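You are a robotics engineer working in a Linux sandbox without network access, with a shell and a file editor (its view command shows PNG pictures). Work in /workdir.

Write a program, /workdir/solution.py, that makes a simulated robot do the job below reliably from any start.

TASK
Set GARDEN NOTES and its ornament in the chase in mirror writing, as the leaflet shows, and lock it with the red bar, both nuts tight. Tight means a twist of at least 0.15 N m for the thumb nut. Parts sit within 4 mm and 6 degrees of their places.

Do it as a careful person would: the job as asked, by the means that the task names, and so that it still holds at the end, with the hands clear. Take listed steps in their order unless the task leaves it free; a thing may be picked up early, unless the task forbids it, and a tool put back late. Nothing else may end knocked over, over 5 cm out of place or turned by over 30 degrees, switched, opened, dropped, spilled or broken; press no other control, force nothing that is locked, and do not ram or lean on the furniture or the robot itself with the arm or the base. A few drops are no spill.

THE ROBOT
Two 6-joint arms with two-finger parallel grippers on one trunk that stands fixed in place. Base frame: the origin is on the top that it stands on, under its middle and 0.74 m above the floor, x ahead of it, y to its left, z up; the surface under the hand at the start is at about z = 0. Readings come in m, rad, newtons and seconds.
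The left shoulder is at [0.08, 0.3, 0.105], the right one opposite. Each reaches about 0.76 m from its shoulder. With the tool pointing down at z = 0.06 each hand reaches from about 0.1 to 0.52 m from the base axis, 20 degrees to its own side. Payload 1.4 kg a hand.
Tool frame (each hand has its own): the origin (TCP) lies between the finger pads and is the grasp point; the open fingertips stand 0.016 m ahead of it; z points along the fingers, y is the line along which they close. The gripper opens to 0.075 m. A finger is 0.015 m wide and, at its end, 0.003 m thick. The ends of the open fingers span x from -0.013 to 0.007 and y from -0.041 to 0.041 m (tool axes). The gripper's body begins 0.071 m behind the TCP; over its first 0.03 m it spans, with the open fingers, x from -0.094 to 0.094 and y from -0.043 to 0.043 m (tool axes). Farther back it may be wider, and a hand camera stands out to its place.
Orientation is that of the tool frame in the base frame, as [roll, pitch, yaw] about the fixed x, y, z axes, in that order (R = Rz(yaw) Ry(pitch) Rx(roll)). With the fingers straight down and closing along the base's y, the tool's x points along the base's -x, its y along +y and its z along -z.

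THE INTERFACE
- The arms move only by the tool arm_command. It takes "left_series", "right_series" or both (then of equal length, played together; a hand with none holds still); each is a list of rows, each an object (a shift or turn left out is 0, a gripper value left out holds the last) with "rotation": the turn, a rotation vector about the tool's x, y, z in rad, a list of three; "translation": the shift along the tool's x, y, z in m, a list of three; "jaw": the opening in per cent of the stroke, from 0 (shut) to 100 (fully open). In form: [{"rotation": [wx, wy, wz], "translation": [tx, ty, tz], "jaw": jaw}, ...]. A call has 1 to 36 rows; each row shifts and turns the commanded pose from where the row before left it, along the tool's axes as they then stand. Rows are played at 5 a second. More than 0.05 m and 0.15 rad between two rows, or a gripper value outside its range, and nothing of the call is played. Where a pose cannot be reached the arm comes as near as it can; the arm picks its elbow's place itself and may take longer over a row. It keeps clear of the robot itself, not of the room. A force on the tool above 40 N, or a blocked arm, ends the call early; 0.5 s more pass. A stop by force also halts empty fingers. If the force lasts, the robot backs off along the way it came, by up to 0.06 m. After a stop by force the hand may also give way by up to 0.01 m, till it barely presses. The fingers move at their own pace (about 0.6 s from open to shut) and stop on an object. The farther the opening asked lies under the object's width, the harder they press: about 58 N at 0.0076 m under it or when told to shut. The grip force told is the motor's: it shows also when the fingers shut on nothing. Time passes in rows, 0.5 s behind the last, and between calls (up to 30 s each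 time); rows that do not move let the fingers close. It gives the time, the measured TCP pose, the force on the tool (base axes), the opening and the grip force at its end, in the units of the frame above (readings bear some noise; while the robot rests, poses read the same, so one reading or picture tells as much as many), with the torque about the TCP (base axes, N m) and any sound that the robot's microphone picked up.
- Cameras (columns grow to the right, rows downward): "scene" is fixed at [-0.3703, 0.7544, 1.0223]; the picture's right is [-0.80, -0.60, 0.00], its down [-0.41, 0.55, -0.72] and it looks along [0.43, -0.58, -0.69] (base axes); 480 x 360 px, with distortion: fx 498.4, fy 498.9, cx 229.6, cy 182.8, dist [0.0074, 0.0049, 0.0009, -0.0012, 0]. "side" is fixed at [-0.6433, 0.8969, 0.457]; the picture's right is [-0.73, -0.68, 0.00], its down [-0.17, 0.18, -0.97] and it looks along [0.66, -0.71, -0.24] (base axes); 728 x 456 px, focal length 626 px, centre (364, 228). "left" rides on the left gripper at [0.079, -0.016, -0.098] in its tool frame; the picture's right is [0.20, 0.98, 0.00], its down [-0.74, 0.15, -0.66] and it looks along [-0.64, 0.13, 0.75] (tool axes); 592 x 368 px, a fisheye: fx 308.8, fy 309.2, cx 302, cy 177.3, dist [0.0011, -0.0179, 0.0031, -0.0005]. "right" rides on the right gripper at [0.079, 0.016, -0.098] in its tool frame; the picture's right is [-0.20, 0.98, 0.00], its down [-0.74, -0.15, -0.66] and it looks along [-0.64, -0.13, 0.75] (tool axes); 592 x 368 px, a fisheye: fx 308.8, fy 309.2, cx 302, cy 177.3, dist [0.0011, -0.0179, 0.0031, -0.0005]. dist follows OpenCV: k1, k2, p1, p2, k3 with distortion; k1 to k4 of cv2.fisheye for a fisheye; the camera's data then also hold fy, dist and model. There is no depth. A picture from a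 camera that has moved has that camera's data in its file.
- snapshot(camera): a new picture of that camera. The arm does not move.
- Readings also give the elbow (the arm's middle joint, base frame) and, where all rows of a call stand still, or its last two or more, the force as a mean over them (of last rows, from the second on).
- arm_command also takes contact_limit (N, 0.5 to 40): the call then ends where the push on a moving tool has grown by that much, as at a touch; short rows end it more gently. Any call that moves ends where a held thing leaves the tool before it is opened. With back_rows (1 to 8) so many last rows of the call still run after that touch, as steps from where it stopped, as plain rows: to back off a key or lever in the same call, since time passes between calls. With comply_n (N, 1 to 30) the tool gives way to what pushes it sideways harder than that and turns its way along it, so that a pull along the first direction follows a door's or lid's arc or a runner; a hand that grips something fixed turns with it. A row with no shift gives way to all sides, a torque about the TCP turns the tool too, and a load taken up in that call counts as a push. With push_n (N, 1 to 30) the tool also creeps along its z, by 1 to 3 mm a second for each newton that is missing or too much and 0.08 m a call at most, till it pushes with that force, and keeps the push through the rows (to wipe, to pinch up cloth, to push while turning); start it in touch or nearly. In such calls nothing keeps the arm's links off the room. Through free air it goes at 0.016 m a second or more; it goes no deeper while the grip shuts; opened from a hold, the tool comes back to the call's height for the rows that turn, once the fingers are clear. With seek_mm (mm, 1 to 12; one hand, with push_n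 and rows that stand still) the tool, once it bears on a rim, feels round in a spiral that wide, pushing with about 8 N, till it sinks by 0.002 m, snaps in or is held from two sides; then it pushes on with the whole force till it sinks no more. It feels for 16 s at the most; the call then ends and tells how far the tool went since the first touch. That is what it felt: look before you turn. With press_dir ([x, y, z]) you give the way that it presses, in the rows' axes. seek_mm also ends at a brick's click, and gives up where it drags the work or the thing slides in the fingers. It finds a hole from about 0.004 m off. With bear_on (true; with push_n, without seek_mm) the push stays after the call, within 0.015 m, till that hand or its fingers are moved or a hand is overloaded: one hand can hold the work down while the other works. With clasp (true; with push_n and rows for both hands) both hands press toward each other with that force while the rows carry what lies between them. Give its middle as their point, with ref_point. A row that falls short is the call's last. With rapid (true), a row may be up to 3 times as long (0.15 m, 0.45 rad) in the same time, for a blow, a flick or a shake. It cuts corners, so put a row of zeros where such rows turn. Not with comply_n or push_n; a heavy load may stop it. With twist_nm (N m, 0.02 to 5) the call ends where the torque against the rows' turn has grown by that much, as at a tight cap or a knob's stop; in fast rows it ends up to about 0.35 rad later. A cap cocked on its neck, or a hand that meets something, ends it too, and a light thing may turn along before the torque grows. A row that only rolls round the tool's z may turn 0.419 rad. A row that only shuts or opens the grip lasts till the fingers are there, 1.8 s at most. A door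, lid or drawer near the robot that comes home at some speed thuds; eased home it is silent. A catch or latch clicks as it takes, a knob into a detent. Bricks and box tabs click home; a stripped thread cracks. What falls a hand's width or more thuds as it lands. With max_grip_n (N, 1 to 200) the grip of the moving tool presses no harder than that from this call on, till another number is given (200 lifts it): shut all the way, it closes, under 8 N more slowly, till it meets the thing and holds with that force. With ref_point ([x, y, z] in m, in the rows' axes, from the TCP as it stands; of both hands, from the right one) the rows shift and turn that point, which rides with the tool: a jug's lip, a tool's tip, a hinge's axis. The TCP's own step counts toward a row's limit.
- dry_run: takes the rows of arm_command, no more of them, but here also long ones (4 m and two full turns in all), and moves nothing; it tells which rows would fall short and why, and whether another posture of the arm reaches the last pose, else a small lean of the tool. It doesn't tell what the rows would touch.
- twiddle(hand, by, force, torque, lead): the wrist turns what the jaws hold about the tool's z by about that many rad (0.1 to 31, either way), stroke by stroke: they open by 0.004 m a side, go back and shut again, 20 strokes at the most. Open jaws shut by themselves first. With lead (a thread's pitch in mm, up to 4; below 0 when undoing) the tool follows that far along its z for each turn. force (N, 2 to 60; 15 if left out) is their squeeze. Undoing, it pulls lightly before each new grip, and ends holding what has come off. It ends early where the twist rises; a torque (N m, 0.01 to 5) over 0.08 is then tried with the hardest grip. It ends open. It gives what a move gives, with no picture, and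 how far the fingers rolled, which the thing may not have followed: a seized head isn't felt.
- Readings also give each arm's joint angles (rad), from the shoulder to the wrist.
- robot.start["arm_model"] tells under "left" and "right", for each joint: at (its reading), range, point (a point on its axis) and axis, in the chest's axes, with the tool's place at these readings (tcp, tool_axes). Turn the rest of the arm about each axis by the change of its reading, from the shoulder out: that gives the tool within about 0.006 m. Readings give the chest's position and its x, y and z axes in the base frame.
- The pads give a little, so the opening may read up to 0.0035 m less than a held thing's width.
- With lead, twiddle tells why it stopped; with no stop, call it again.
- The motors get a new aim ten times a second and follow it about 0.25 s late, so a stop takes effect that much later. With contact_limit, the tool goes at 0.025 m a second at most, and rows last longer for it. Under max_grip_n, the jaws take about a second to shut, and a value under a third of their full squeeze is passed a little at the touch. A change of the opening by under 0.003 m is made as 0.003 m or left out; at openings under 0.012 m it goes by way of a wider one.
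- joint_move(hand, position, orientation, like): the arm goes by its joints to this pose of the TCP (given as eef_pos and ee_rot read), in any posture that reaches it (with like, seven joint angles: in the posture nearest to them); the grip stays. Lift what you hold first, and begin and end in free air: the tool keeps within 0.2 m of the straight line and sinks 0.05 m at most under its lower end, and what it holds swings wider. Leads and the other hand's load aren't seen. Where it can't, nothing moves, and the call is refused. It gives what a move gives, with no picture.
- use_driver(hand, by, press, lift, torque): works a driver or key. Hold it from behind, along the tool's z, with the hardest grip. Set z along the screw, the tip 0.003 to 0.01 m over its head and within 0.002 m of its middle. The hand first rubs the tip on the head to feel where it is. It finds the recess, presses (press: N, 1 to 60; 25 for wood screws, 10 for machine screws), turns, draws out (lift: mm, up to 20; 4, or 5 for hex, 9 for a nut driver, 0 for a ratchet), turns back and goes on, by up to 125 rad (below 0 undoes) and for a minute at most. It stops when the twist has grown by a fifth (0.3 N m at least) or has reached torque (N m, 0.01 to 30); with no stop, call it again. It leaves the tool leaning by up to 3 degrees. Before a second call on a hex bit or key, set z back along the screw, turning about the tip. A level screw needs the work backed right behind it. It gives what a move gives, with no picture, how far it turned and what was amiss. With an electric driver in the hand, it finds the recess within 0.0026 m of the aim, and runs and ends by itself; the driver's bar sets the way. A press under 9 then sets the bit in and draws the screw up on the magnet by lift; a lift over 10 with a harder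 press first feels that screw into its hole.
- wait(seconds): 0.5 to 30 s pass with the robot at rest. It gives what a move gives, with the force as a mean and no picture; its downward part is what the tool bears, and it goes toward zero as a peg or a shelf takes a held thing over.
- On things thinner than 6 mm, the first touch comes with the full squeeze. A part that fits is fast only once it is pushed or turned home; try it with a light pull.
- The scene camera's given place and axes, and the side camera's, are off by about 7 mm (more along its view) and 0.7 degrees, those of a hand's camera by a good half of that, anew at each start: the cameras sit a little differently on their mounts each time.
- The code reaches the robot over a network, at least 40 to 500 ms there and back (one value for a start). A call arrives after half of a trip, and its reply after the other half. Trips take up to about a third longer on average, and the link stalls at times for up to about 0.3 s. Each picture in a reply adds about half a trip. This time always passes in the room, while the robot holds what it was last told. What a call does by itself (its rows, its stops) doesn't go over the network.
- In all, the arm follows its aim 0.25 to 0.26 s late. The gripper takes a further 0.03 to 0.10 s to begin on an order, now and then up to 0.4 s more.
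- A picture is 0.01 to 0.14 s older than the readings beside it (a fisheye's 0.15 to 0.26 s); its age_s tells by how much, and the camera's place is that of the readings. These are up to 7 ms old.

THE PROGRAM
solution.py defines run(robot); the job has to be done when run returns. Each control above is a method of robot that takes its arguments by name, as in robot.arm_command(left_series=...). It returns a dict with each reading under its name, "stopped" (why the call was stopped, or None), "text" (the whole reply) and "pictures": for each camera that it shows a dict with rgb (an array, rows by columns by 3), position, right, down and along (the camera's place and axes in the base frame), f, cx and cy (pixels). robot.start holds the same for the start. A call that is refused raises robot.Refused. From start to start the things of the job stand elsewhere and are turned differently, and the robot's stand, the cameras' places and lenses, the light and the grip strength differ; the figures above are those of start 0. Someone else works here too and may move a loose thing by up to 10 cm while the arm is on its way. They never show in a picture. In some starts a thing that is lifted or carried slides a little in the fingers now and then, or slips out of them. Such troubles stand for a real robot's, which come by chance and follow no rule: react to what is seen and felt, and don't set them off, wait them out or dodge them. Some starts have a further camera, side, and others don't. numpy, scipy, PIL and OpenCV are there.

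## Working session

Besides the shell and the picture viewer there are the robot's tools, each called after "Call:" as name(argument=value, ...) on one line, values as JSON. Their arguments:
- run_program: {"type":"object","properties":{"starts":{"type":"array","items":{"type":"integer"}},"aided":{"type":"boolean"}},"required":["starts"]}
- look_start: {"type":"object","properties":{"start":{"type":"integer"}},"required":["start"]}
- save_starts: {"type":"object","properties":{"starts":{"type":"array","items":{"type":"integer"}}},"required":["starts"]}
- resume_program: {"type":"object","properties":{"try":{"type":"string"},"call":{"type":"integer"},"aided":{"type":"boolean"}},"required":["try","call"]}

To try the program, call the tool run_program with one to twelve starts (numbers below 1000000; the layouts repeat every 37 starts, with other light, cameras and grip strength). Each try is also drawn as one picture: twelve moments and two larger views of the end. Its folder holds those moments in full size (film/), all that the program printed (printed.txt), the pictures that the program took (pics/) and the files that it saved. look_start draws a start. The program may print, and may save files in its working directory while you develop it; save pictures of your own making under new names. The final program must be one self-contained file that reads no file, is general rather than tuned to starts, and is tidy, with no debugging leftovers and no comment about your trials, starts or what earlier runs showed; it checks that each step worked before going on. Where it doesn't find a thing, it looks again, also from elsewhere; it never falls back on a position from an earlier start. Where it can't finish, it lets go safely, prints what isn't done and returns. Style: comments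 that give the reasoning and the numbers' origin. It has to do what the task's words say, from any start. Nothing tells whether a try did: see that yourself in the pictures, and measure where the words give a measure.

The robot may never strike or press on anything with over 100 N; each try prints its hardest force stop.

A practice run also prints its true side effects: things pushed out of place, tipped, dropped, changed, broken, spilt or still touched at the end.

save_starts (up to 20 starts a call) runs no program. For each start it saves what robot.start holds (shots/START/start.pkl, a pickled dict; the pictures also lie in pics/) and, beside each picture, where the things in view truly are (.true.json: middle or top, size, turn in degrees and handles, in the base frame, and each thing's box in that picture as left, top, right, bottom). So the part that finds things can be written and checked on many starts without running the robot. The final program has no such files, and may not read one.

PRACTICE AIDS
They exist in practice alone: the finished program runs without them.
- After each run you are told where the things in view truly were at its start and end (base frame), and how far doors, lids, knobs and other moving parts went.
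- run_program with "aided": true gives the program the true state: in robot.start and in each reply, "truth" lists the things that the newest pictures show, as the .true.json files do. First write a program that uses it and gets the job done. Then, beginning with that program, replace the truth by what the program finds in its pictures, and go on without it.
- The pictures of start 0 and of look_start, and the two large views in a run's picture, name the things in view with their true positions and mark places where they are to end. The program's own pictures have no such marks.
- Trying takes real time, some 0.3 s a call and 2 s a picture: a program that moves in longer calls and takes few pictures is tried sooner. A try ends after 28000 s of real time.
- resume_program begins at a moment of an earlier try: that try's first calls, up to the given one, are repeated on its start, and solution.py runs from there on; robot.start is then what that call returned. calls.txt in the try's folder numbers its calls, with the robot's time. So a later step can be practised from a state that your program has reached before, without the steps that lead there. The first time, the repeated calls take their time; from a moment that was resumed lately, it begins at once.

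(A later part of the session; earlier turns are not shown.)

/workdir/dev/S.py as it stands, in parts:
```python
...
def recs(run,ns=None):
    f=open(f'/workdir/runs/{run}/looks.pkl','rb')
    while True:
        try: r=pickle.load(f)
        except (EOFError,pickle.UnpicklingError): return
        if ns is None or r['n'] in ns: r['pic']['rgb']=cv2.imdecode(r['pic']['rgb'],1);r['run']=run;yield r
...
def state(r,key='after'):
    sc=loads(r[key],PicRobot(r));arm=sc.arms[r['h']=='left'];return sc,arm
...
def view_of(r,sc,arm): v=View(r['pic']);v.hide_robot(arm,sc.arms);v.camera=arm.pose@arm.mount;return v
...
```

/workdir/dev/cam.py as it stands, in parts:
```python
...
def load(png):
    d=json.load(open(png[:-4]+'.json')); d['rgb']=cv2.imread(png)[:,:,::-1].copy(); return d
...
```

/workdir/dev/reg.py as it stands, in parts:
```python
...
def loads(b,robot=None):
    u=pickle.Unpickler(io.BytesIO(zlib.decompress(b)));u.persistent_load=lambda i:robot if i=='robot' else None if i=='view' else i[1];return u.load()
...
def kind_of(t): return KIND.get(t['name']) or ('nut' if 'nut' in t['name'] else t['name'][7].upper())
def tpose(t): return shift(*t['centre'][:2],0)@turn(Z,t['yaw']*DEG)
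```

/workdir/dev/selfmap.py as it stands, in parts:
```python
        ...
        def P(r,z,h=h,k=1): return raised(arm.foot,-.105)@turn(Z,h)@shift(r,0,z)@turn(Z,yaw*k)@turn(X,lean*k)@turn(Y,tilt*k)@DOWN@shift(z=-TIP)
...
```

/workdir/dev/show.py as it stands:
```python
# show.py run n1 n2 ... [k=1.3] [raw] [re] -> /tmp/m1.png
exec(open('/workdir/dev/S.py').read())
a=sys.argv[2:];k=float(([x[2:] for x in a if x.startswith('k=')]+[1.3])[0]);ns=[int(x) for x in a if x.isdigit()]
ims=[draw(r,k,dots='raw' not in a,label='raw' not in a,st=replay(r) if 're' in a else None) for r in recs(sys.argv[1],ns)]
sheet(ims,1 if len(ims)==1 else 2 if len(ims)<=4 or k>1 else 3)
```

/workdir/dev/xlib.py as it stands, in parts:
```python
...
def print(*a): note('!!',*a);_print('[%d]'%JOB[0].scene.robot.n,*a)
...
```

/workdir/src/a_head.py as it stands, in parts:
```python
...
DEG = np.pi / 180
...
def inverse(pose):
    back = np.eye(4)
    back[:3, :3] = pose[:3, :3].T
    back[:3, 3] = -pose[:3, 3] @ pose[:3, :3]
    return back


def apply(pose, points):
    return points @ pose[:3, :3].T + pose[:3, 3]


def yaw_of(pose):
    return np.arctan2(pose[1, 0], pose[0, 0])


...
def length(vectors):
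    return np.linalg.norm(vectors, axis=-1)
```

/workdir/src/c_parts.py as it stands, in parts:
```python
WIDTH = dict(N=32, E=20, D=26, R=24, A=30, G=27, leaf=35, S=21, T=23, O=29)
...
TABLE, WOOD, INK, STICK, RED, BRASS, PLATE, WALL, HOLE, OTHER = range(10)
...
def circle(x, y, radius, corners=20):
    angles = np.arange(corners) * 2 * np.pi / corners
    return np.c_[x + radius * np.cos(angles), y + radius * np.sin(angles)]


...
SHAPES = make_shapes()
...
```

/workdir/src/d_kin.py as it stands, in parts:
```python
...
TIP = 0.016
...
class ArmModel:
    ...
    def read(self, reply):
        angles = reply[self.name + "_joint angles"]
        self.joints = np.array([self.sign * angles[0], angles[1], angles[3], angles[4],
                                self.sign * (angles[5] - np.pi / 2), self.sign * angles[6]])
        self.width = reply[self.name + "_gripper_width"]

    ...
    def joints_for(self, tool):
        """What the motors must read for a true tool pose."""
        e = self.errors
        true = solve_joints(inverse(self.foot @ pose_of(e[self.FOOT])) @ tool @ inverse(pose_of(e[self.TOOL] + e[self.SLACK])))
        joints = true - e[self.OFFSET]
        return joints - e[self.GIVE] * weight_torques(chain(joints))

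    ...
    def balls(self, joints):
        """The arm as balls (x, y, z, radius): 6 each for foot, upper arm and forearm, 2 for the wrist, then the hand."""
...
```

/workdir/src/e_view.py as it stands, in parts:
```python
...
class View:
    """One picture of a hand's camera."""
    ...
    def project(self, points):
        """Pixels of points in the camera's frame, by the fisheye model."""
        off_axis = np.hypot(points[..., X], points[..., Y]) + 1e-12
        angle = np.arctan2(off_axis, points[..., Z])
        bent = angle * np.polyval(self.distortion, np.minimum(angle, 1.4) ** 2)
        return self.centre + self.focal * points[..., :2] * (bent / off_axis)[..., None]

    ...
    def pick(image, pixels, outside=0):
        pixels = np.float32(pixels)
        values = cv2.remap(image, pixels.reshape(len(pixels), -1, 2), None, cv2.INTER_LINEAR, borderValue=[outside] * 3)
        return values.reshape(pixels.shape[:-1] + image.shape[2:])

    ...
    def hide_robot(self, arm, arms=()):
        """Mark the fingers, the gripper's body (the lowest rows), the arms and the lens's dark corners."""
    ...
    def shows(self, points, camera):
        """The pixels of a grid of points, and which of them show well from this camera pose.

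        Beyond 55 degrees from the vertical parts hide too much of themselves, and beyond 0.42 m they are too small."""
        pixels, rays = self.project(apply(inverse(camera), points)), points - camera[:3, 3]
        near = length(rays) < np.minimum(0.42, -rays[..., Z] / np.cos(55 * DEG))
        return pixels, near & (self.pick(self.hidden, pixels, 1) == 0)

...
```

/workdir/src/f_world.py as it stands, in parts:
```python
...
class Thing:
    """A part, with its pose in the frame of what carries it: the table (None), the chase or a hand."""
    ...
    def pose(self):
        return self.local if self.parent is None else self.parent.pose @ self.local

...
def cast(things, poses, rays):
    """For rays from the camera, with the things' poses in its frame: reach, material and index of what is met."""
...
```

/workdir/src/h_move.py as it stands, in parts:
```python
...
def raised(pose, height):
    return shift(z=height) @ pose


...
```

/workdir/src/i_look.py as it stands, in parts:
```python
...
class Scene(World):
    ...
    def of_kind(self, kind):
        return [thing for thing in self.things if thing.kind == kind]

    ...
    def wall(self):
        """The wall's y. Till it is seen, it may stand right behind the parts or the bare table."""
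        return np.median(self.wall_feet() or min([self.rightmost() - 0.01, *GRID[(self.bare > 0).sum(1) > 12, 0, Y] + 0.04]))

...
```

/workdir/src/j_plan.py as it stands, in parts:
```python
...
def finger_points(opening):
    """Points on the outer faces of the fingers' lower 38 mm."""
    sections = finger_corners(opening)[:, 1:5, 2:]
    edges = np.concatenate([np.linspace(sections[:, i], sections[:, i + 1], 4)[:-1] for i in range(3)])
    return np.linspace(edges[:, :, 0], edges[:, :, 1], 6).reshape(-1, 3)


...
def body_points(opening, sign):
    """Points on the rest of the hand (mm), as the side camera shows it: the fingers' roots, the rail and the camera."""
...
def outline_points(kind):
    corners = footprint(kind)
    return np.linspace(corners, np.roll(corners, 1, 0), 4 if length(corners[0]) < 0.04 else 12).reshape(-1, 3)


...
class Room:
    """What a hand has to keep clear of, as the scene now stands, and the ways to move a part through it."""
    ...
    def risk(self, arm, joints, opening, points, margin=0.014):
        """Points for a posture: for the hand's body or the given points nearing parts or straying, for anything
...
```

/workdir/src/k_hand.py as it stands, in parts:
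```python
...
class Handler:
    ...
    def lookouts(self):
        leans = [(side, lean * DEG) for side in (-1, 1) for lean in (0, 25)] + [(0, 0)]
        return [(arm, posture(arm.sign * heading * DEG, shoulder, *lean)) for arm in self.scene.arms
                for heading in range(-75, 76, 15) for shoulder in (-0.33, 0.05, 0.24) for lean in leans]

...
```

View /workdir/runs/022_start111/film.png

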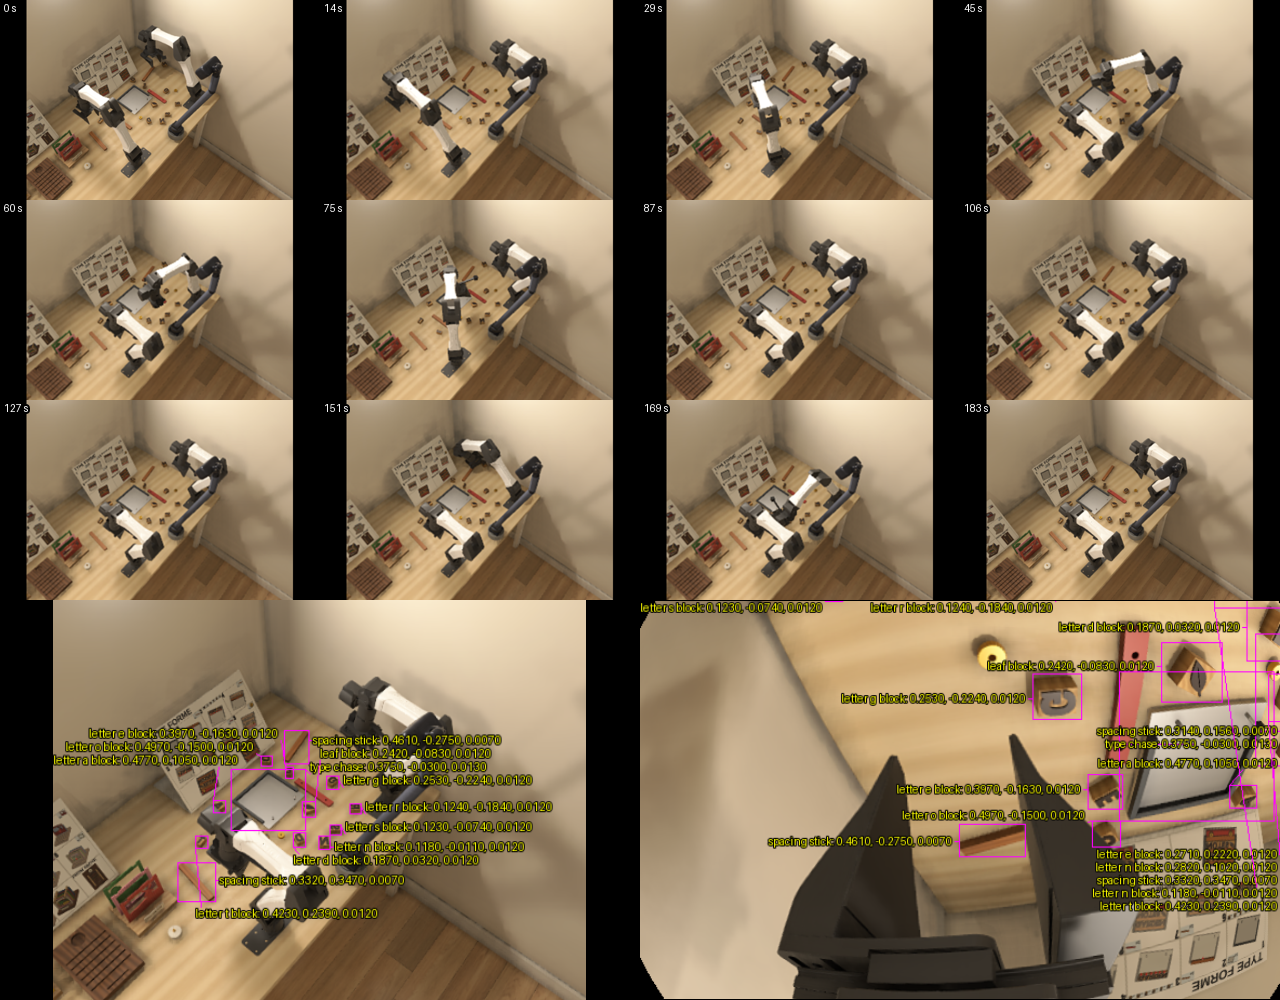

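```bash
cd /workdir; cat > /tmp/a.py <<'EOF'
exec(open('/workdir/dev/S.py').read())
for r in recs('022_start111',[61,72]):
    sc,a=state(r);N=min(sc.of_kind('N'),key=lambda t:length((t.pose-a.pose)[:2,3]));print(N.pose[:3,3]*1e3)
    tool=a.pose.copy();dz=.0185+TIP*np.cos(40*DEG)-tool[2,3];tool=raised(tool,dz);print('dz',dz,'z axis',tool[:3,2]*10,'x axis',tool[:3,0]*10)
    L=np.vstack([body_points(.046,1),finger_points(.046)]);P=apply(tool,L);Bl=a.balls(a.joints_for(tool))
    k=P[:len(body_points(.046,1)),2].argsort()[:4];print((L[k]*1e3).round().tolist(),(P[k]*1e3).round().tolist(),(Bl[16:]*1e3).round().tolist())
    for t in sc.things:
        if t.kind in('D','stick'):
            l=apply(inverse(t.pose),P);d=np.maximum(SHAPES[t.kind][0].low-l,l-SHAPES[t.kind][-1].high).max(1);print(t.kind,t.pose[:2,3]*1e3,'%.0f'%(d.min()*1e3),L[d.argmin()]*1e3)
EOF
python3 /tmp/a.py; python3 -c "
from PIL import Image
a=Image.open('/workdir/runs/022_start111/film/09_151s.png');b=Image.open('/workdir/runs/022_start111/film/10_169s.png');print(a.size)
w,h=a.size
im=Image.new('RGB',(1200,600));im.paste(a.crop((int(w*.35),int(h*.1),int(w*.35)+int(h*.5),int(h*.6))).resize((600,600),Image.LANCZOS),(0,0));im.paste(b.crop((int(w*.25),int(h*.3),int(w*.25)+int(h*.5),int(h*.8))).resize((600,600),Image.LANCZOS),(600,0));im.save('/tmp/m1.png')"
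```

```text
[ 419.1 -420.6    0.1]
dz -0.01889458373522425 z axis [-3.  -5.6 -7.7] x axis [-3.6 -6.8  6.4]
[[-88.0, -49.0, -62.0], [-88.0, -24.0, -62.0], [-88.0, 0.0, -62.0], [-88.0, 24.0, -62.0]] [[519.0, -341.0, 22.0], [498.0, -329.0, 22.0], [476.0, -318.0, 22.0], [454.0, -306.0, 22.0]] [[473.0, -289.0, 218.0, 43.0], [520.0, -288.0, 200.0, 38.0], [491.0, -289.0, 132.0, 36.0], [547.0, -287.0, 109.0, 39.0], [476.0, -318.0, 92.0, 45.0], [472.0, -324.0, 59.0, 45.0], [451.0, -365.0, 97.0, 45.0], [436.0, -393.0, 137.0, 40.0], [414.0, -401.0, 171.0, 30.0], [423.0, -353.0, 55.0, 35.0], [476.0, -382.0, 54.0, 35.0], [431.0, -401.0, 40.0, 30.0]]
stick [314.8 153.9] 416 [ -94.   43. -101.]
D [184.8  39.6] 359 [  7.  49. -62.]
stick [333.  346.1] 586 [ -94.   43. -101.]
stick [ 455.7 -276.4] 9 [-88.   0. -62.]
[281.6  99.1   0.1]
dz -0.0310511537443761 z axis [ 6.5  0.  -7.6] x axis [ 7.6 -0.   6.5]
[[-88.0, 49.0, -62.0], [-88.0, 24.0, -62.0], [-88.0, 0.0, -62.0], [-88.0, -24.0, -62.0]] [[164.0, 50.0, 21.0], [164.0, 75.0, 21.0], [164.0, 99.0, 21.0], [164.0, 124.0, 21.0]] [[121.0, 46.0, 227.0, 43.0], [128.0, 91.0, 205.0, 38.0], [130.0, 99.0, 131.0, 36.0], [138.0, 158.0, 138.0, 39.0], [163.0, 99.0, 92.0, 45.0], [170.0, 99.0, 59.0, 45.0], [216.0, 99.0, 97.0, 45.0], [248.0, 99.0, 137.0, 40.0], [265.0, 83.0, 171.0, 30.0], [220.0, 69.0, 55.0, 35.0], [220.0, 129.0, 55.0, 35.0], [258.0, 99.0, 41.0, 30.0]]
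stick [314.4 152.5] 10 [-35.1 -33.1 -18.5]
D [184.2  38.5] 7 [-88.  49. -62.]
stick [332.9 344.8] 198 [  7. -49. -62.]
stick [ 454.7 -277.7] 284 [  7.  49. -62.]
(640, 400)
```

View /tmp/m1.png

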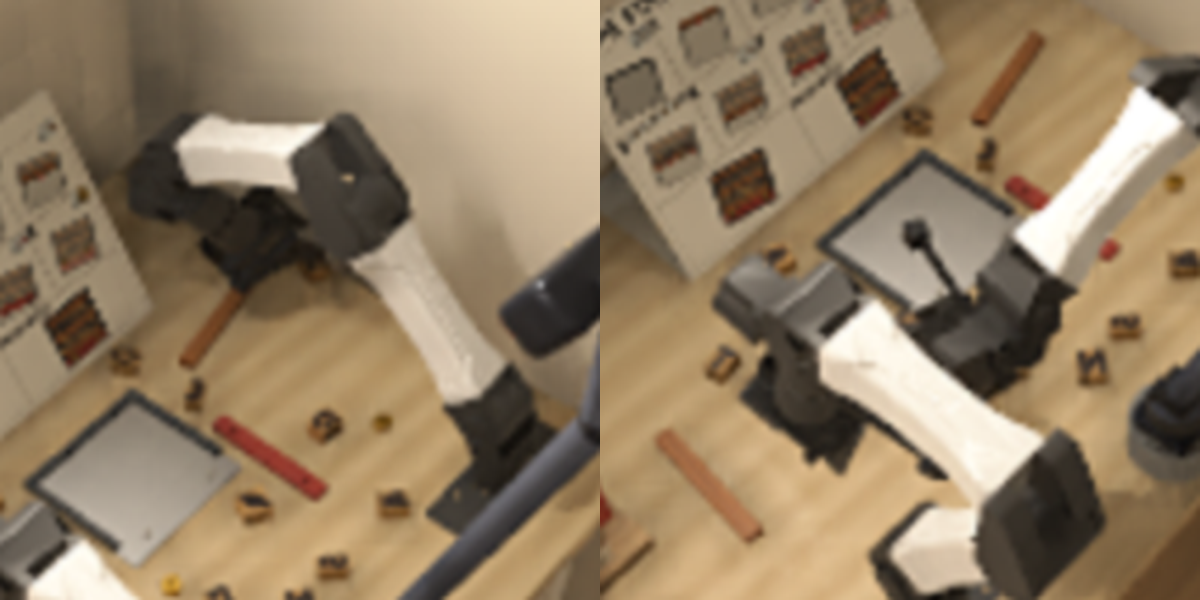

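```bash
cd /workdir; cat > dev/phantoms.py <<'EOF'
# phantoms.py runs..: things added in the surveys that aren't in the truth
exec(open('/workdir/dev/S.py').read())
import json
def truth(run):
    k=int(run.split('start')[1])%37;L={}
    for f in glob.glob(f'/workdir/shots/{k}/pics/*.true.json'):
        for t in json.load(open(f))['things']: L[kind_of(t),round(t['centre'][0],2),round(t['centre'][1],2)]=(kind_of(t),tpose(t))
    return list(L.values())
if __name__=='__main__':
  for run in sys.argv[1:]:
    T=truth(run);out={}
    for r in recs(run):
        if 'glance' not in r['tag']: continue
        sc,a=state(r)
        for t in sc.things:
            if t.kind not in('nut','bar') and not any(k==t.kind and length((p-t.pose)[:2,3])<.04 for k,p in T):
                key=t.kind,*np.round(t.pose[:2,3]/.04).astype(int)
                if t.shown>=12: out.setdefault(key,[]).append('%d:%.2f%s'%(r['n'],t.support,'!'*t.sure))
        last=sc
    print(run,[(k[0],int(k[1]*40),int(k[2]*40),' '.join(v)) for k,v in out.items()])
    print('   nuts/bar',[(t.kind,*(t.pose[:2,3]*1e3).round().astype(int).tolist(),t.sure) for t in last.things if t.kind in('nut','bar')],'missing',[(k,*(p[:2,3]*1e3).round().astype(int).tolist()) for k,p in T if not any(t.sure and t.kind==k and length((p-t.pose)[:2,3])<.04 for t in last.things)])
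EOF
python3 dev/phantoms.py $(ls runs | grep ^022)
```

```text
022_start111 []
   nuts/bar [('nut', 244, 53, np.True_), ('bar', 275, -153, np.True_), ('nut', 205, -275, np.True_)] missing []
022_start112 [('S', 400, -200, '50:0.80')]
   nuts/bar [('nut', 150, 128, np.True_), ('bar', 243, -88, np.True_), ('nut', 321, -308, np.True_)] missing []
022_start120 [('E', 680, -200, '44:0.72 50:0.03')]
   nuts/bar [('bar', 163, 28, np.True_), ('nut', 416, -205, np.True_), ('nut', 93, -94, np.True_)] missing []Traceback (most recent call last):
  File "/workdir/dev/phantoms.py", line 18, in <module>
    if t.shown>=12: out.setdefault(key,[]).append('%d:%.2f%s'%(r['n'],t.support,'!'*t.sure))
                                                                                ~~~^~~~~~~
TypeError: can't multiply sequence by non-int of type 'numpy.bool'
```

```bash
cd /workdir; sed -i "s/'!'\*t.sure/'!'*int(t.sure)/; s/,t.sure) for t in last/,int(t.sure)) for t in last/" dev/phantoms.py; python3 dev/phantoms.py $(ls runs | grep ^022) | cut -c1-330
```

```text
022_start111 []
   nuts/bar [('nut', 244, 53, 1), ('bar', 275, -153, 1), ('nut', 205, -275, 1)] missing []
022_start112 [('S', 400, -200, '50:0.80')]
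   nuts/bar [('nut', 150, 128, 1), ('bar', 243, -88, 1), ('nut', 321, -308, 1)] missing []
022_start120 [('E', 680, -200, '44:0.72 50:0.03')]
   nuts/bar [('bar', 163, 28, 1), ('nut', 416, -205, 1), ('nut', 93, -94, 1)] missing []
022_start121 [('E', 600, 80, '38:0.63 42:0.74! 44:0.29! 50:0.03! 52:0.65! 56:0.11! 58:0.30!')]
   nuts/bar [('nut', 117, 25, 1), ('bar', 239, -3, 1), ('nut', 332, -184, 1)] missing []
022_start125 [('E', 640, -200, '26:0.66'), ('G', 160, -160, '28:0.64 30:0.47'), ('E', 640, -160, '32:0.08 38:0.02')]
   nuts/bar [('bar', 180, 1, 1), ('nut', 276, -165, 1), ('nut', 520, 365, 1)] missing []
022_start127 [('R', 120, -440, '18:0.88 20:0.89 26:0.81! 46:0.85! 68:0.08! 96:0.82! 98:0.85!'), ('leaf', 440, 160, '30:0.56 34:0.54 36:0.48 38:0.63 50:0.56 86:0.57 88:0.55'), ('N', 360, 0, '50:0.89 52:0.86'), ('S', 480, 80, '50:0.55 52:0.40'), ('leaf', 520, 80, '50:0.52'), ('stick', 240, -40, '52:0.89 56:0.05'), ('E', 280, -240,
   nuts/bar [('nut', 235, -505, 1), ('nut', 371, -203, 1), ('bar', 171, -607, 1)] missing [('N', 256, -693), ('S', 479, -618)]
022_start129 [('R', 560, -40, '18:0.66'), ('stick', 240, -280, '95:0.93!')]
   nuts/bar [('nut', 122, 56, 1), ('nut', 414, -265, 1), ('bar', 205, 19, 1)] missing [('stick', 135, -265)]
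022_start133 [('leaf', 400, 280, '84:0.64')]
   nuts/bar [('bar', 156, -253, 1), ('nut', 448, -390, 1), ('nut', 512, 81, 1)] missing [('stick', 144, -469)]
022_start137 []
   nuts/bar [('nut', 238, 13, 1), ('bar', 121, -162, 1), ('nut', 224, -276, 1)] missing []
022_start142 []
   nuts/bar [('nut', 238, 95, 1), ('nut', 161, 111, 1), ('bar', 245, -24, 1)] missing []
022_start144 [('S', 240, -40, '36:0.69')]
   nuts/bar [('nut', 214, -155, 1), ('nut', 177, -288, 1), ('bar', 378, 207, 1)] missing []
022_start146 [('leaf', 280, 400, '14:0.71 38:0.36 54:0.47'), ('E', 480, 0, '20:0.66'), ('S', 560, -200, '34:0.65'), ('E', 560, -160, '46:0.62')]
   nuts/bar [('nut', 170, 20, 1), ('nut', 379, -246, 1), ('bar', 106, -134, 1)] missing []
```

```bash
cd /workdir; python3 dev/phantoms.py 022_start127 | head -1 | cut -c300-900; python3 dev/show.py 022_start121 38 42 52 k=1.05; cp /tmp/m1.png /tmp/m2.png; python3 dev/show.py 022_start127 18 38 50 96 k=1.05; python3 -c "
from PIL import Image
a=Image.open('/tmp/m2.png');b=Image.open('/tmp/m1.png');im=Image.new('RGB',(a.width,a.height+b.height));im.paste(a,(0,0));im.paste(b,(0,a.height));im.save('/tmp/m1.png')"
```

```text
.89 56:0.05'), ('E', 280, -240, '68:0.81'), ('leaf', 440, 80, '82:0.64 86:0.41'), ('leaf', 480, 120, '86:0.67'), ('leaf', 320, 480, '86:0.66')]
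```

View /tmp/m1.png

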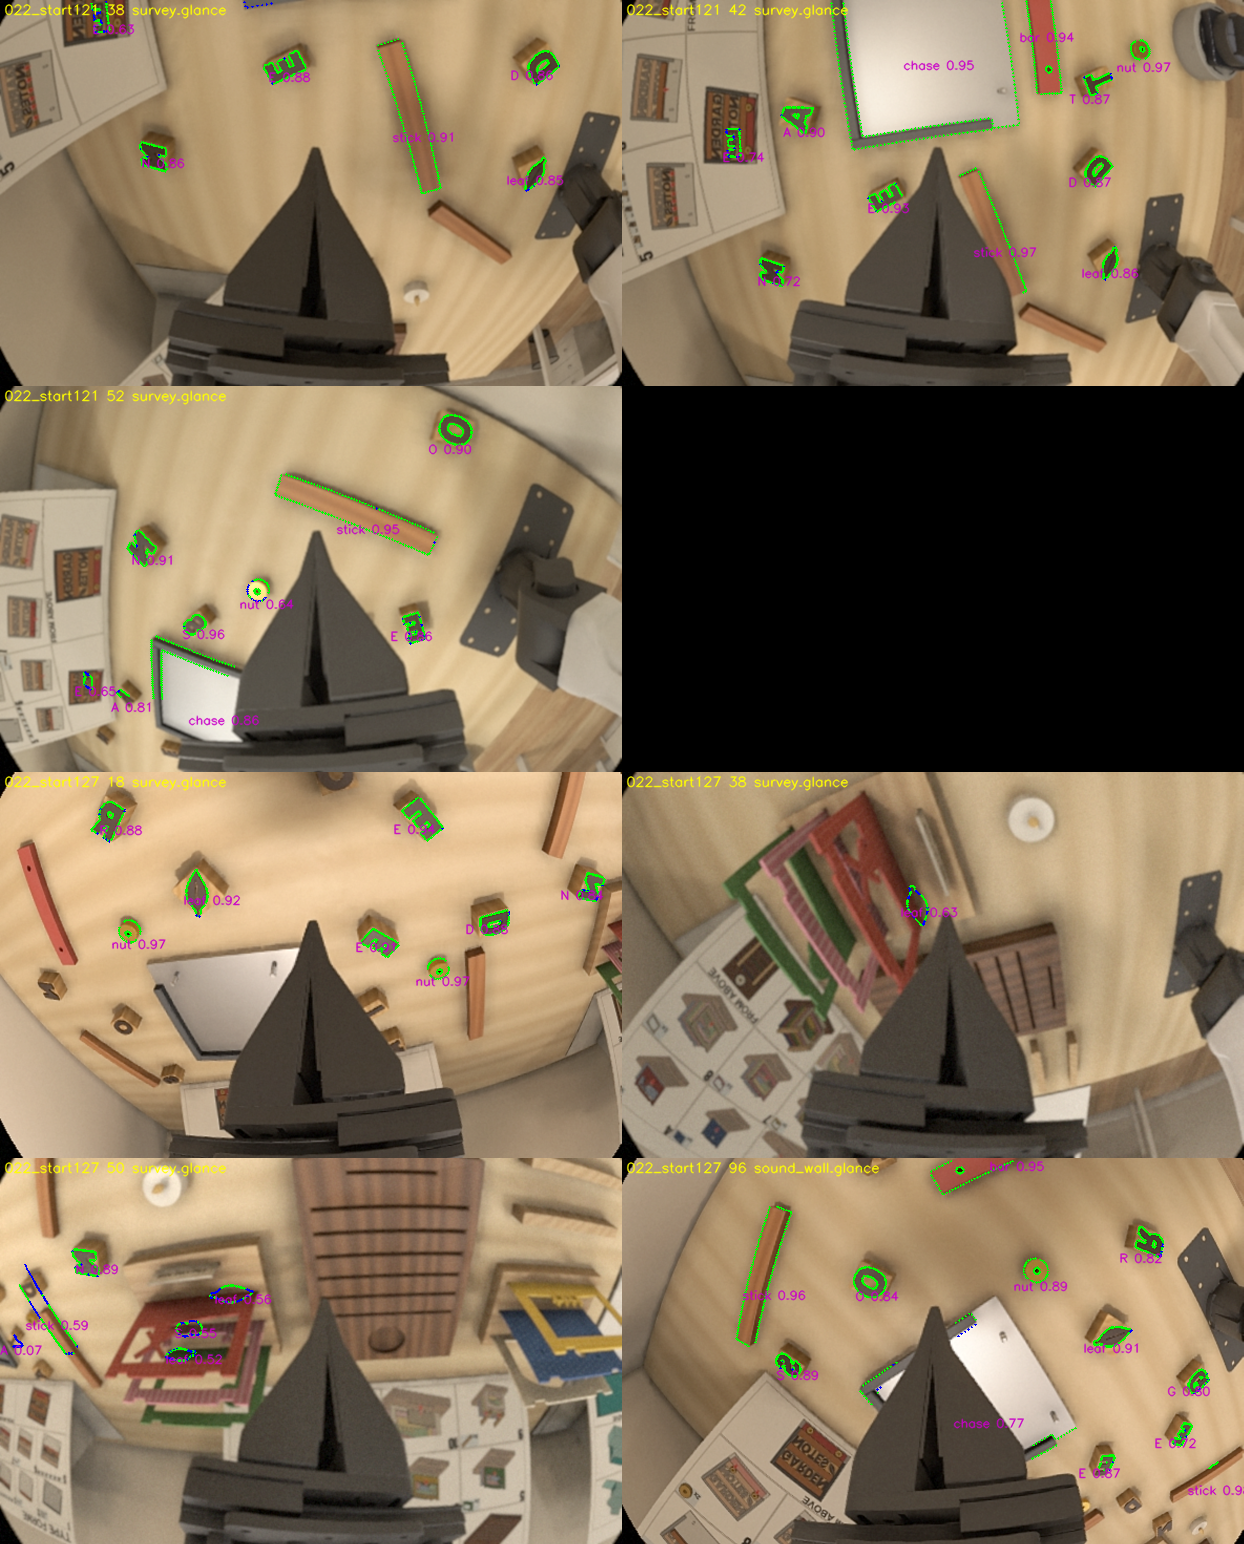

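```bash
cd /workdir; cat > dev/feat.py <<'EOF'
__name__='x';exec(open('/workdir/dev/phantoms.py').read())
from multiprocessing import Pool
def feats(view,kind,pose):
    rgb=cv2.blur(view.rgb,(2,2));back=inverse(view.camera)@pose
    h=SHAPES[kind][0].high
    gx,gy=np.meshgrid(np.linspace(-h[0],h[0],15)*.9,np.linspace(-h[1],h[1],15)*.9)
    P=apply(back,np.stack([gx,gy,0*gx+h[2]],-1).reshape(-1,3));px=view.project(P);ok=View.pick(view.hidden,px,1)==0
    mat=cast([Thing(kind,None)],[back],P/length(P)[:,None])[1];c=View.pick(rgb,px)+3
    def hue(m): x=c[ok&(mat==m)];return np.median(np.c_[(x[:,0]-x[:,2])/(x[:,0]+x[:,2]),(x[:,0]-x[:,1])/(x[:,0]+x[:,1]),x[:,1]],0) if len(x) else np.full(3,np.nan)
    ring=np.c_[np.vstack([circle(0,0,r,24) for r in(.036,.046)]),np.zeros(48)];R=apply(back,ring);rp=view.project(R)
    vis=(View.pick(view.hidden,rp,1)==0)&(cast([Thing(kind,None)],[back],R/length(R)[:,None])[2]<0)
    r,g,b=View.pick(cv2.blur(view.rgb,(3,3)),rp).T;plain=(np.abs(r-b)<.11*(r+b))&(np.abs(r-g)<.05*(r+g))
    return np.r_[hue(INK),hue(WOOD),plain[vis].mean() if vis.any() else 0,vis.mean(),np.median(g[vis]) if vis.any() else 0]
def job(run):
    T=truth(run);out=[];prev=set()
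    for r in recs(run):
        if not('glance' in r['tag'] or 'survey' in r['tag']): continue
        try: sc,a=state(r)
        except Exception: return out
        v=view_of(r,sc,a);v.rgb/=np.median(getattr(a,'casts',None) or [np.ones(3)],0).astype(np.float32)
        for t in sc.things:
            if t.kind in WIDTH and t.confirmed and t.parent is None and t.shown>.7*t.outline and v.shows(t.pose[None,None,:3,3],v.camera)[1].all():
                d=min([length((p-t.pose)[:2,3]) for k,p in T if k==t.kind] or [0])
                out.append((run,r['n'],t.kind,d,t.support,*feats(v,t.kind,t.pose)))
    return out
with Pool(8) as p: O=sum(p.map(job,[os.path.basename(x) for x in sorted(glob.glob('/workdir/runs/02[012]*'))]),[])
pickle.dump(O,open('/tmp/feat.pkl','wb'))
np.set_printoptions(precision=2)
A=np.array([o[3:] for o in O]);real=A[:,0]<.04
print(real.sum(),'   sup  inkYB inkRG inkG  woodYB woodRG woodG plain vis ringG');print(np.nanpercentile(A[real,1:],[0,.5,2,50,98,99.5,100],axis=0))
for o,a in zip(O,A):
    if a[0]>=.04: print(o[0][-3:],o[1],o[2],a)
EOF
nproc; python3 dev/feat.py 2>&1 | tail -50
```

```text
2
Traceback (most recent call last):
  File "/workdir/dev/feat.py", line 26, in <module>
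    with Pool(8) as p: O=sum(p.map(job,[os.path.basename(x) for x in sorted(glob.glob('/workdir/runs/02[012]*'))]),[])
                             ~~~~~^^^^^^^^^^^^^^^^^^^^^^^^^^^^^^^^^^^^^^^^^^^^^^^^^^^^^^^^^^^^^^^^^^^^^^^^^^^^^^^^
_pickle.PicklingError: Can't pickle <function job at 0x7f5a4618fe20>: import of module 'x' failed
```

```bash
cd /workdir; sed -i 's/^with Pool(8) as p: O=sum(p.map(job,/O=sum(map(job,/' dev/feat.py; time python3 dev/feat.py 2>&1 | tail -50
```

```text
1064    sup  inkYB inkRG inkG  woodYB woodRG woodG plain vis ringG
[[  0.52  -0.2   -0.07  33.45  -0.04  -0.02  53.46   0.27   0.54  90.73]
 [  0.69  -0.15  -0.04  38.22  -0.    -0.01  64.96   0.39   0.54 103.93]
 [  0.74  -0.13  -0.02  40.35   0.02   0.01  73.96   0.65   0.58 110.07]
 [  0.89   0.01   0.04  61.69   0.11   0.05 117.15   1.     0.98 157.06]
 [  0.96   0.11   0.07 116.07   0.17   0.08 164.2    1.     1.   211.78]
 [  0.97   0.13   0.08 138.4    0.18   0.08 178.32   1.     1.   230.85]
 [  0.98   0.13   0.09 175.88   0.21   0.1  195.18   1.     1.   239.89]]
t37 29 A [  0.52   0.71  -0.01   0.02  58.58   0.11   0.04 113.71   0.8    0.92 166.71]
t37 37 A [  0.52   0.64   0.     0.02  50.99   0.07   0.03 108.76   0.83   0.96 143.27]
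t67 18 leaf [ 0.51  0.56  0.02 -0.15 66.74  0.19  0.2  66.56  0.07  0.92 63.54]
t67 27 G [  0.35   0.79   0.1    0.08  58.1    0.13   0.07 119.5    1.     0.67 183.18]
t67 39 O [  0.22   0.67   0.05   0.06  63.61   0.13   0.07 109.45   1.     0.48 176.42]
121 38 E [  0.2    0.63   0.08   0.05  52.01   0.18   0.08  56.14   0.36   0.58 127.74]
121 42 E [ 0.19  0.74  0.1   0.06 55.65  0.21  0.11 58.54  0.4   1.   86.08]
125 26 E [  0.3    0.66  -0.02   0.01  88.78   0.01   0.01  90.28   0.42   1.   141.46]
125 28 G [  0.05   0.64   0.03   0.04  73.04   0.1    0.04 125.5    0.95   0.92 204.95]
127 30 leaf [ 0.6   0.56  0.03 -0.16 48.93  0.04  0.03 77.74  0.37  0.85 85.22]
127 34 leaf [ 0.6   0.54  0.18  0.12 40.59  0.09  0.06 72.56  0.73  0.94 79.59]
127 38 leaf [ 0.6   0.63  0.24  0.18 36.38  0.1   0.06 78.69  0.6   0.83 80.72]
127 50 N [  0.06   0.89  -0.05   0.01  83.68   0.08   0.04 133.27   1.     0.9  175.57]
127 50 leaf [ 0.59  0.56  0.26  0.19 33.89  0.09  0.06 84.86  0.61  0.96 81.13]
127 50 leaf [ 0.56  0.52  0.09 -0.14 38.87  0.06  0.04 73.03  0.12  0.88 46.57]
127 52 N [  0.06   0.86  -0.11  -0.02 101.29   0.06   0.03 137.17   1.     0.96 166.69]
127 68 E [  0.06   0.81   0.07   0.05  61.37   0.14   0.06  96.69   1.     0.96 165.68]
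127 82 leaf [ 0.52  0.64  0.03 -0.16 55.33  0.19  0.25 71.15  0.34  0.98 78.99]
127 86 leaf [ 0.6   0.67  0.11  0.16 46.84  0.32  0.32 43.42  0.21  0.9  52.77]
127 86 leaf [ 0.6   0.57  0.22  0.15 30.62  0.1   0.06 66.01  0.55  0.92 70.27]
127 86 leaf [  0.88   0.66   0.04   0.02  80.3    0.02   0.01 134.94   0.94   0.98 139.64]
127 88 leaf [ 0.6   0.55  0.25  0.19 39.96  0.08  0.06 79.45  0.52  1.   89.28]
133 84 leaf [ 0.38  0.64  0.1   0.15 53.85  0.23  0.27 52.6   0.08  1.   51.45]
146 14 leaf [ 0.39  0.71  0.15  0.12 44.03  0.07  0.05 90.59  0.59  0.92 87.24]
146 34 S [ 0.17  0.65 -0.01  0.01 73.04  0.02  0.02 81.09  0.54  1.   89.39]
146 46 E [  0.24   0.62  -0.03   0.    71.61   0.     0.01  72.42   0.4    1.   113.23]
real	0m11.467s
user	0m10.850s
sys	0m0.588s
```

```bash
cd /workdir; cat > /tmp/a.py <<'EOF'
__name__='x';exec(open('/workdir/dev/phantoms.py').read())
O=pickle.load(open('/tmp/feat.pkl','rb'));np.set_printoptions(precision=2)
for run in sorted(set(o[0] for o in O)):
    A=np.array([o[3:] for o in O if o[0]==run and o[3]<.04]);print(run[-8:],np.percentile(A[:,1],[0,5,25,50]),end=' | ')
print()
print([(o[0][-3:],o[1],o[2],round(float(o[4]),2),round(float(o[11]),2)) for o in O if o[3]<.04 and o[11]<.5])
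S={}
for run in [os.path.basename(x) for x in sorted(glob.glob('/workdir/runs/022*'))]:
    for r in recs(run):
        if 'glance' in r['tag']:
            sc,a=state(r)
            for t in sc.things:
                if t.confirmed and t.kind not in WIDTH: S.setdefault(t.kind,[]).append(t.support)
for k in S: print(k,len(S[k]),np.percentile(S[k],[0,2,10,25,50]))
EOF
python3 /tmp/a.py; python3 dev/show.py 022_start127 30 34 36 50 52 68 k=1.0
```

```text
0_start0 [0.52 0.69 0.79 0.86] | _start30 [0.74 0.8  0.85 0.9 ] | 0_start5 [0.7  0.74 0.83 0.87] | _start37 [0.91 0.92 0.95 0.96] | _start49 [0.8  0.84 0.88 0.9 ] | _start67 [0.73 0.79 0.84 0.87] | _start78 [0.76 0.79 0.84 0.89] | start111 [0.68 0.8  0.85 0.88] | start112 [0.77 0.82 0.88 0.9 ] | start120 [0.79 0.84 0.89 0.91] | start121 [0.76 0.83 0.87 0.9 ] | start125 [0.84 0.85 0.88 0.91] | start127 [0.7  0.77 0.84 0.88] | start129 [0.79 0.85 0.89 0.91] | start133 [0.74 0.81 0.86 0.89] | start137 [0.69 0.86 0.9  0.91] | start142 [0.79 0.84 0.88 0.91] | start144 [0.78 0.85 0.88 0.9 ] | start146 [0.72 0.76 0.83 0.86] | 
[('t37', 14, 'E', 0.97, 0.35), ('t37', 16, 'E', 0.96, 0.44), ('t37', 18, 'D', 0.96, 0.43), ('t37', 18, 'T', 0.96, 0.41), ('t37', 18, 'A', 0.97, 0.27), ('t37', 20, 'A', 0.96, 0.28), ('t37', 20, 'N', 0.96, 0.39), ('t37', 32, 'T', 0.97, 0.38), ('t78', 18, 'S', 0.85, 0.4), ('t78', 34, 'E', 0.95, 0.44), ('t78', 58, 'leaf', 0.85, 0.44), ('t78', 58, 'N', 0.87, 0.29)]
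stick 188 [0.59 0.74 0.89 0.92 0.95]
nut 168 [0.53 0.62 0.83 0.91 0.94]
bar 86 [0.77 0.87 0.9  0.93 0.95]
chase 125 [0.66 0.69 0.8  0.87 0.92]
```

View /tmp/m1.png

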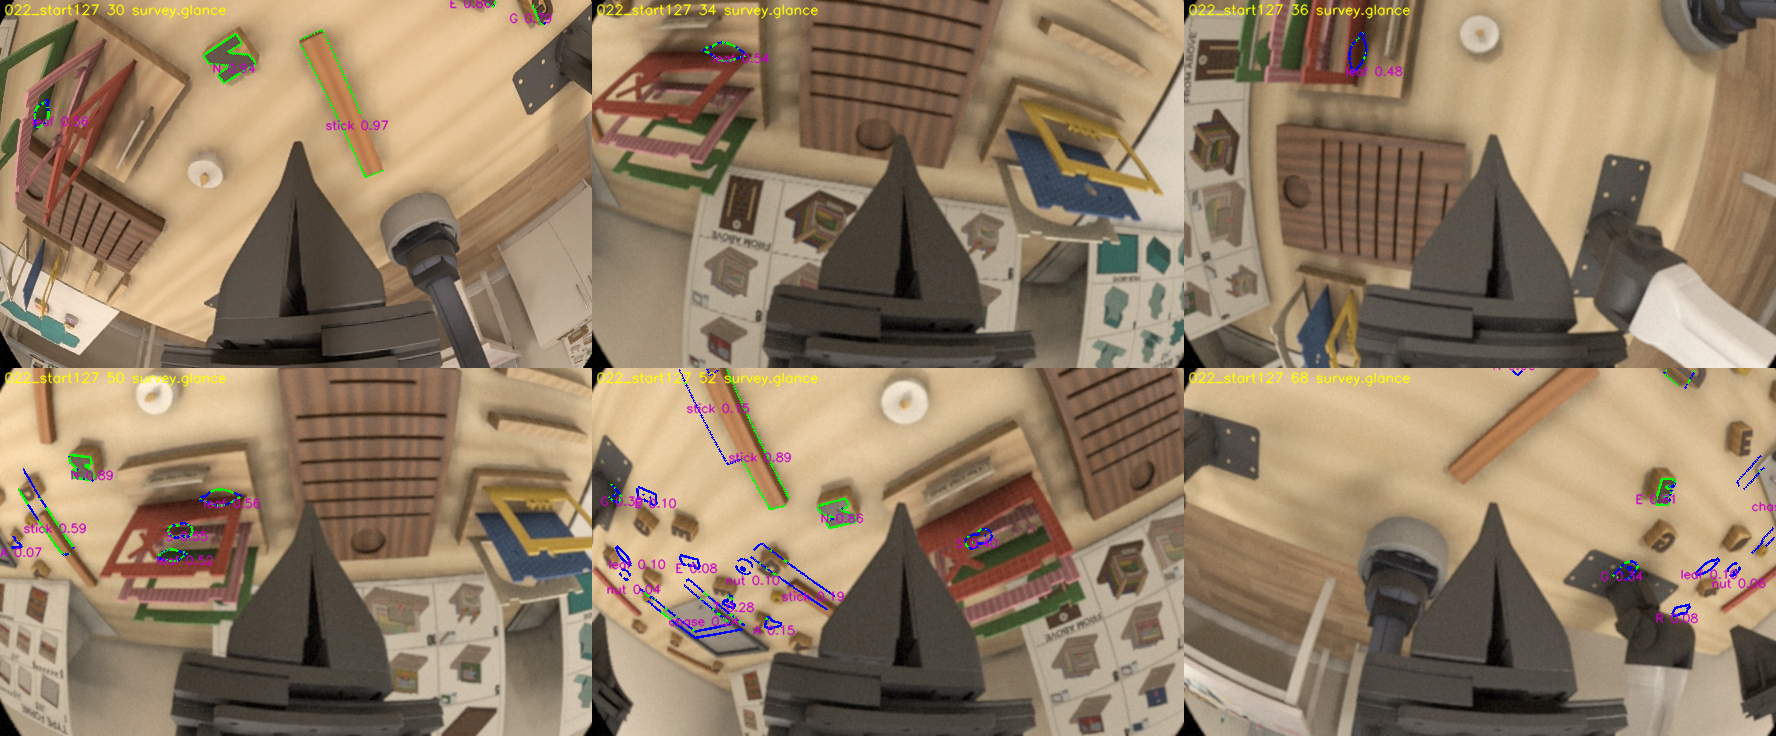

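```bash
cd /workdir; cat > /tmp/a.py <<'EOF'
__name__='x';exec(open('/workdir/dev/phantoms.py').read())
run='022_start133';T=[p for k,p in truth(run) if k=='stick' and p[1,3]<-.44][0];print(T[:2,3],yaw_of(T)/DEG)
for r in recs(run):
    sc,a=state(r);v=view_of(r,sc,a);sh=v.shows(apply(T,outline_points('stick'))[None],v.camera)[1].mean()
    print(r['n'],a.name[0],(a.joints/DEG).round().astype(int)[[0,1,5]],len(sc.things),'%.2f'%sh,'w%.0f'%(sc.wall()*1e3),end=' | ')
EOF
python3 /tmp/a.py
```

```text
[ 0.1 -0.5] -70.0
14 l [  0 -19  -1] 2 0.00 w-420 | 16 l [-30  13   0] 6 0.00 w-420 | 20 r [15 14 89] 8 0.00 w-420 | 22 r [  0 -19  89] 11 0.48 w-430 | 24 r [ 0  2 90] 13 0.00 w-440 | 28 l [-30  13  90] 14 0.00 w-440 | 32 r [0 3 1] 16 0.00 w-540 | 34 r [-15   3  89] 16 0.44 w-554 | 36 r [-30   3  89] 17 0.62 w-600 | 38 r [-30  14  90] 17 0.73 w-640 | 40 r [-15  14  90] 17 0.00 w-640 | 42 r [-30  14   0] 17 0.33 w-643 | 46 l [-30 -19   1] 17 0.00 w-643 | 48 l [-45  14   0] 18 0.00 w-643 | 50 l [-60  13   0] 18 0.00 w-643 | 52 l [-15  14  89] 18 0.00 w-643 | 54 l [-75  14  90] 18 0.00 w-644 | 56 l [-45 -19  90] 18 0.00 w-643 | 60 r [-15  14 -89] 18 0.83 w-646 | 62 r [ 15  14 -90] 18 0.00 w-645 | 64 r [ 30 -19 -90] 18 0.00 w-644 | 66 r [  0 -19 -90] 18 0.67 w-645 | 70 l [ 30 -19 -89] 18 0.00 w-645 | 72 l [ 15  14 -89] 18 0.00 w-645 | 76 r [-30   3  -1] 18 0.48 w-646 | 78 r [-30  14  89] 18 0.00 w-646 | 82 l [-75 -19  90] 18 0.00 w-647 | 84 l [-15 -19  90] 19 0.00 w-647 | 86 l [-30   3  90] 18 0.00 w-647 | 88 l [-15 -19  89] 18 0.00 w-646 | 93 r [ 61  -4 -32] 18 0.00 w-643 | 101 r [-16  -1  69] 18 0.19 w-643 | 104 r [49 15 -6] 18 0.00 w-645 | 110 r [49 16 -6] 18 0.00 w-645 | 114 r [-22  44 -83] 18 0.00 w-643 | 124 r [ -4  18 -91] 18 0.00 w-644 | 
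```

```bash
cd /workdir; cat > /tmp/a.py <<'EOF'
__name__='x';exec(open('/workdir/dev/phantoms.py').read())
for run,kind,f in (('022_start133','stick',lambda p:p[1,3]<-.44),('022_start127','S',lambda p:1),('022_start127','N',lambda p:p[1,3]<-.6)):
    T=[p for k,p in truth(run) if k==kind and f(p)][0]
    job,_=loads(open(f'/workdir/runs/{run}/ck00.pkl','rb').read());sc=job.scene;room=Room(sc);L=[]
    for a,j in job.lookouts():
        v=job.lenses[a];a.joints=j;a.width=0;v.hide_robot(a,[a]);sh=v.shows(apply(T,outline_points(kind))[None],a.pose@a.mount)[1].mean()
        if sh>.9: L.append((round(room.risk(a,j,0,[(0,0,TIP)],.05),1),a.name[0],*(j/DEG).round().astype(int)[[0,1,4,5]].tolist(),round(sh,2)))
    print(run,kind,room.wall,str(sorted(L)[:14]).replace('np.float64',''))
EOF
python3 /tmp/a.py; python3 dev/show.py 022_start133 36 38 60 66 k=1.0
```

```text
022_start133 stick -0.646470278400609 [((0.5), 'r', -15, 3, 25, -90, (1.0)), ((0.9), 'r', -30, -19, 0, 0, (1.0)), ((2.6), 'r', -45, -19, 0, 0, (1.0)), ((4.3), 'r', -15, -19, 25, -90, (1.0)), ((7.5), 'r', -60, -19, 0, 90, (0.98)), ((7.6), 'r', -30, 14, 25, -90, (1.0)), ((10.0), 'r', -75, -19, 0, 90, (1.0)), ((10.5), 'r', -75, -19, 0, -90, (1.0)), ((12.1), 'r', -60, -19, 0, -90, (1.0)), ((13.2), 'r', -30, -19, 25, -90, (1.0)), ((14.3), 'r', -30, 3, 25, -90, (1.0)), ((17.0), 'r', -45, -19, 25, -90, (0.96)), ((31.8), 'r', -60, 3, 0, 90, (0.96)), ((45.2), 'r', -45, 3, 25, -90, (1.0))]
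022_start127 S -0.843605082779785 [((0.0), 'r', -60, 3, -25, 90, (1.0)), ((0.0), 'r', -60, 14, -25, 90, (1.0)), ((0.0), 'r', -45, 3, -25, 90, (1.0)), ((0.0), 'r', -45, 14, -25, 90, (1.0)), ((0.0), 'r', -45, 14, 0, -90, (1.0)), ((0.0), 'r', -45, 14, 0, 0, (1.0)), ((0.0), 'r', -30, 3, 0, -90, (1.0)), ((0.0), 'r', -30, 3, 0, 90, (1.0)), ((0.0), 'r', -30, 14, 0, -90, (1.0)), ((0.0), 'r', -30, 14, 0, 90, (1.0)), ((0.0), 'r', -30, 14, 25, -90, (1.0)), ((0.0), 'r', -15, 3, 25, -90, (1.0)), ((0.0), 'r', -15, 14, 25, -90, (1.0))]
022_start127 N -0.843605082779785 [((0.0), 'r', -75, -19, -25, 90, (1.0)), ((0.0), 'r', -75, 3, -25, 90, (1.0)), ((0.0), 'r', -75, 3, 0, 0, (1.0)), ((0.0), 'r', -75, 14, -25, 90, (1.0)), ((0.0), 'r', -60, -19, 0, 90, (1.0)), ((0.0), 'r', -60, 3, -25, 90, (1.0)), ((0.0), 'r', -60, 3, 0, -90, (1.0)), ((0.0), 'r', -60, 3, 0, 90, (1.0)), ((0.0), 'r', -60, 3, 25, -90, (1.0)), ((0.0), 'r', -60, 14, -25, 90, (1.0)), ((0.0), 'r', -60, 14, 0, -90, (1.0)), ((0.0), 'r', -60, 14, 0, 90, (1.0)), ((0.0), 'r', -60, 14, 25, -90, (1.0)), ((0.0), 'r', -45, -19, 25, -90, (1.0))]
```

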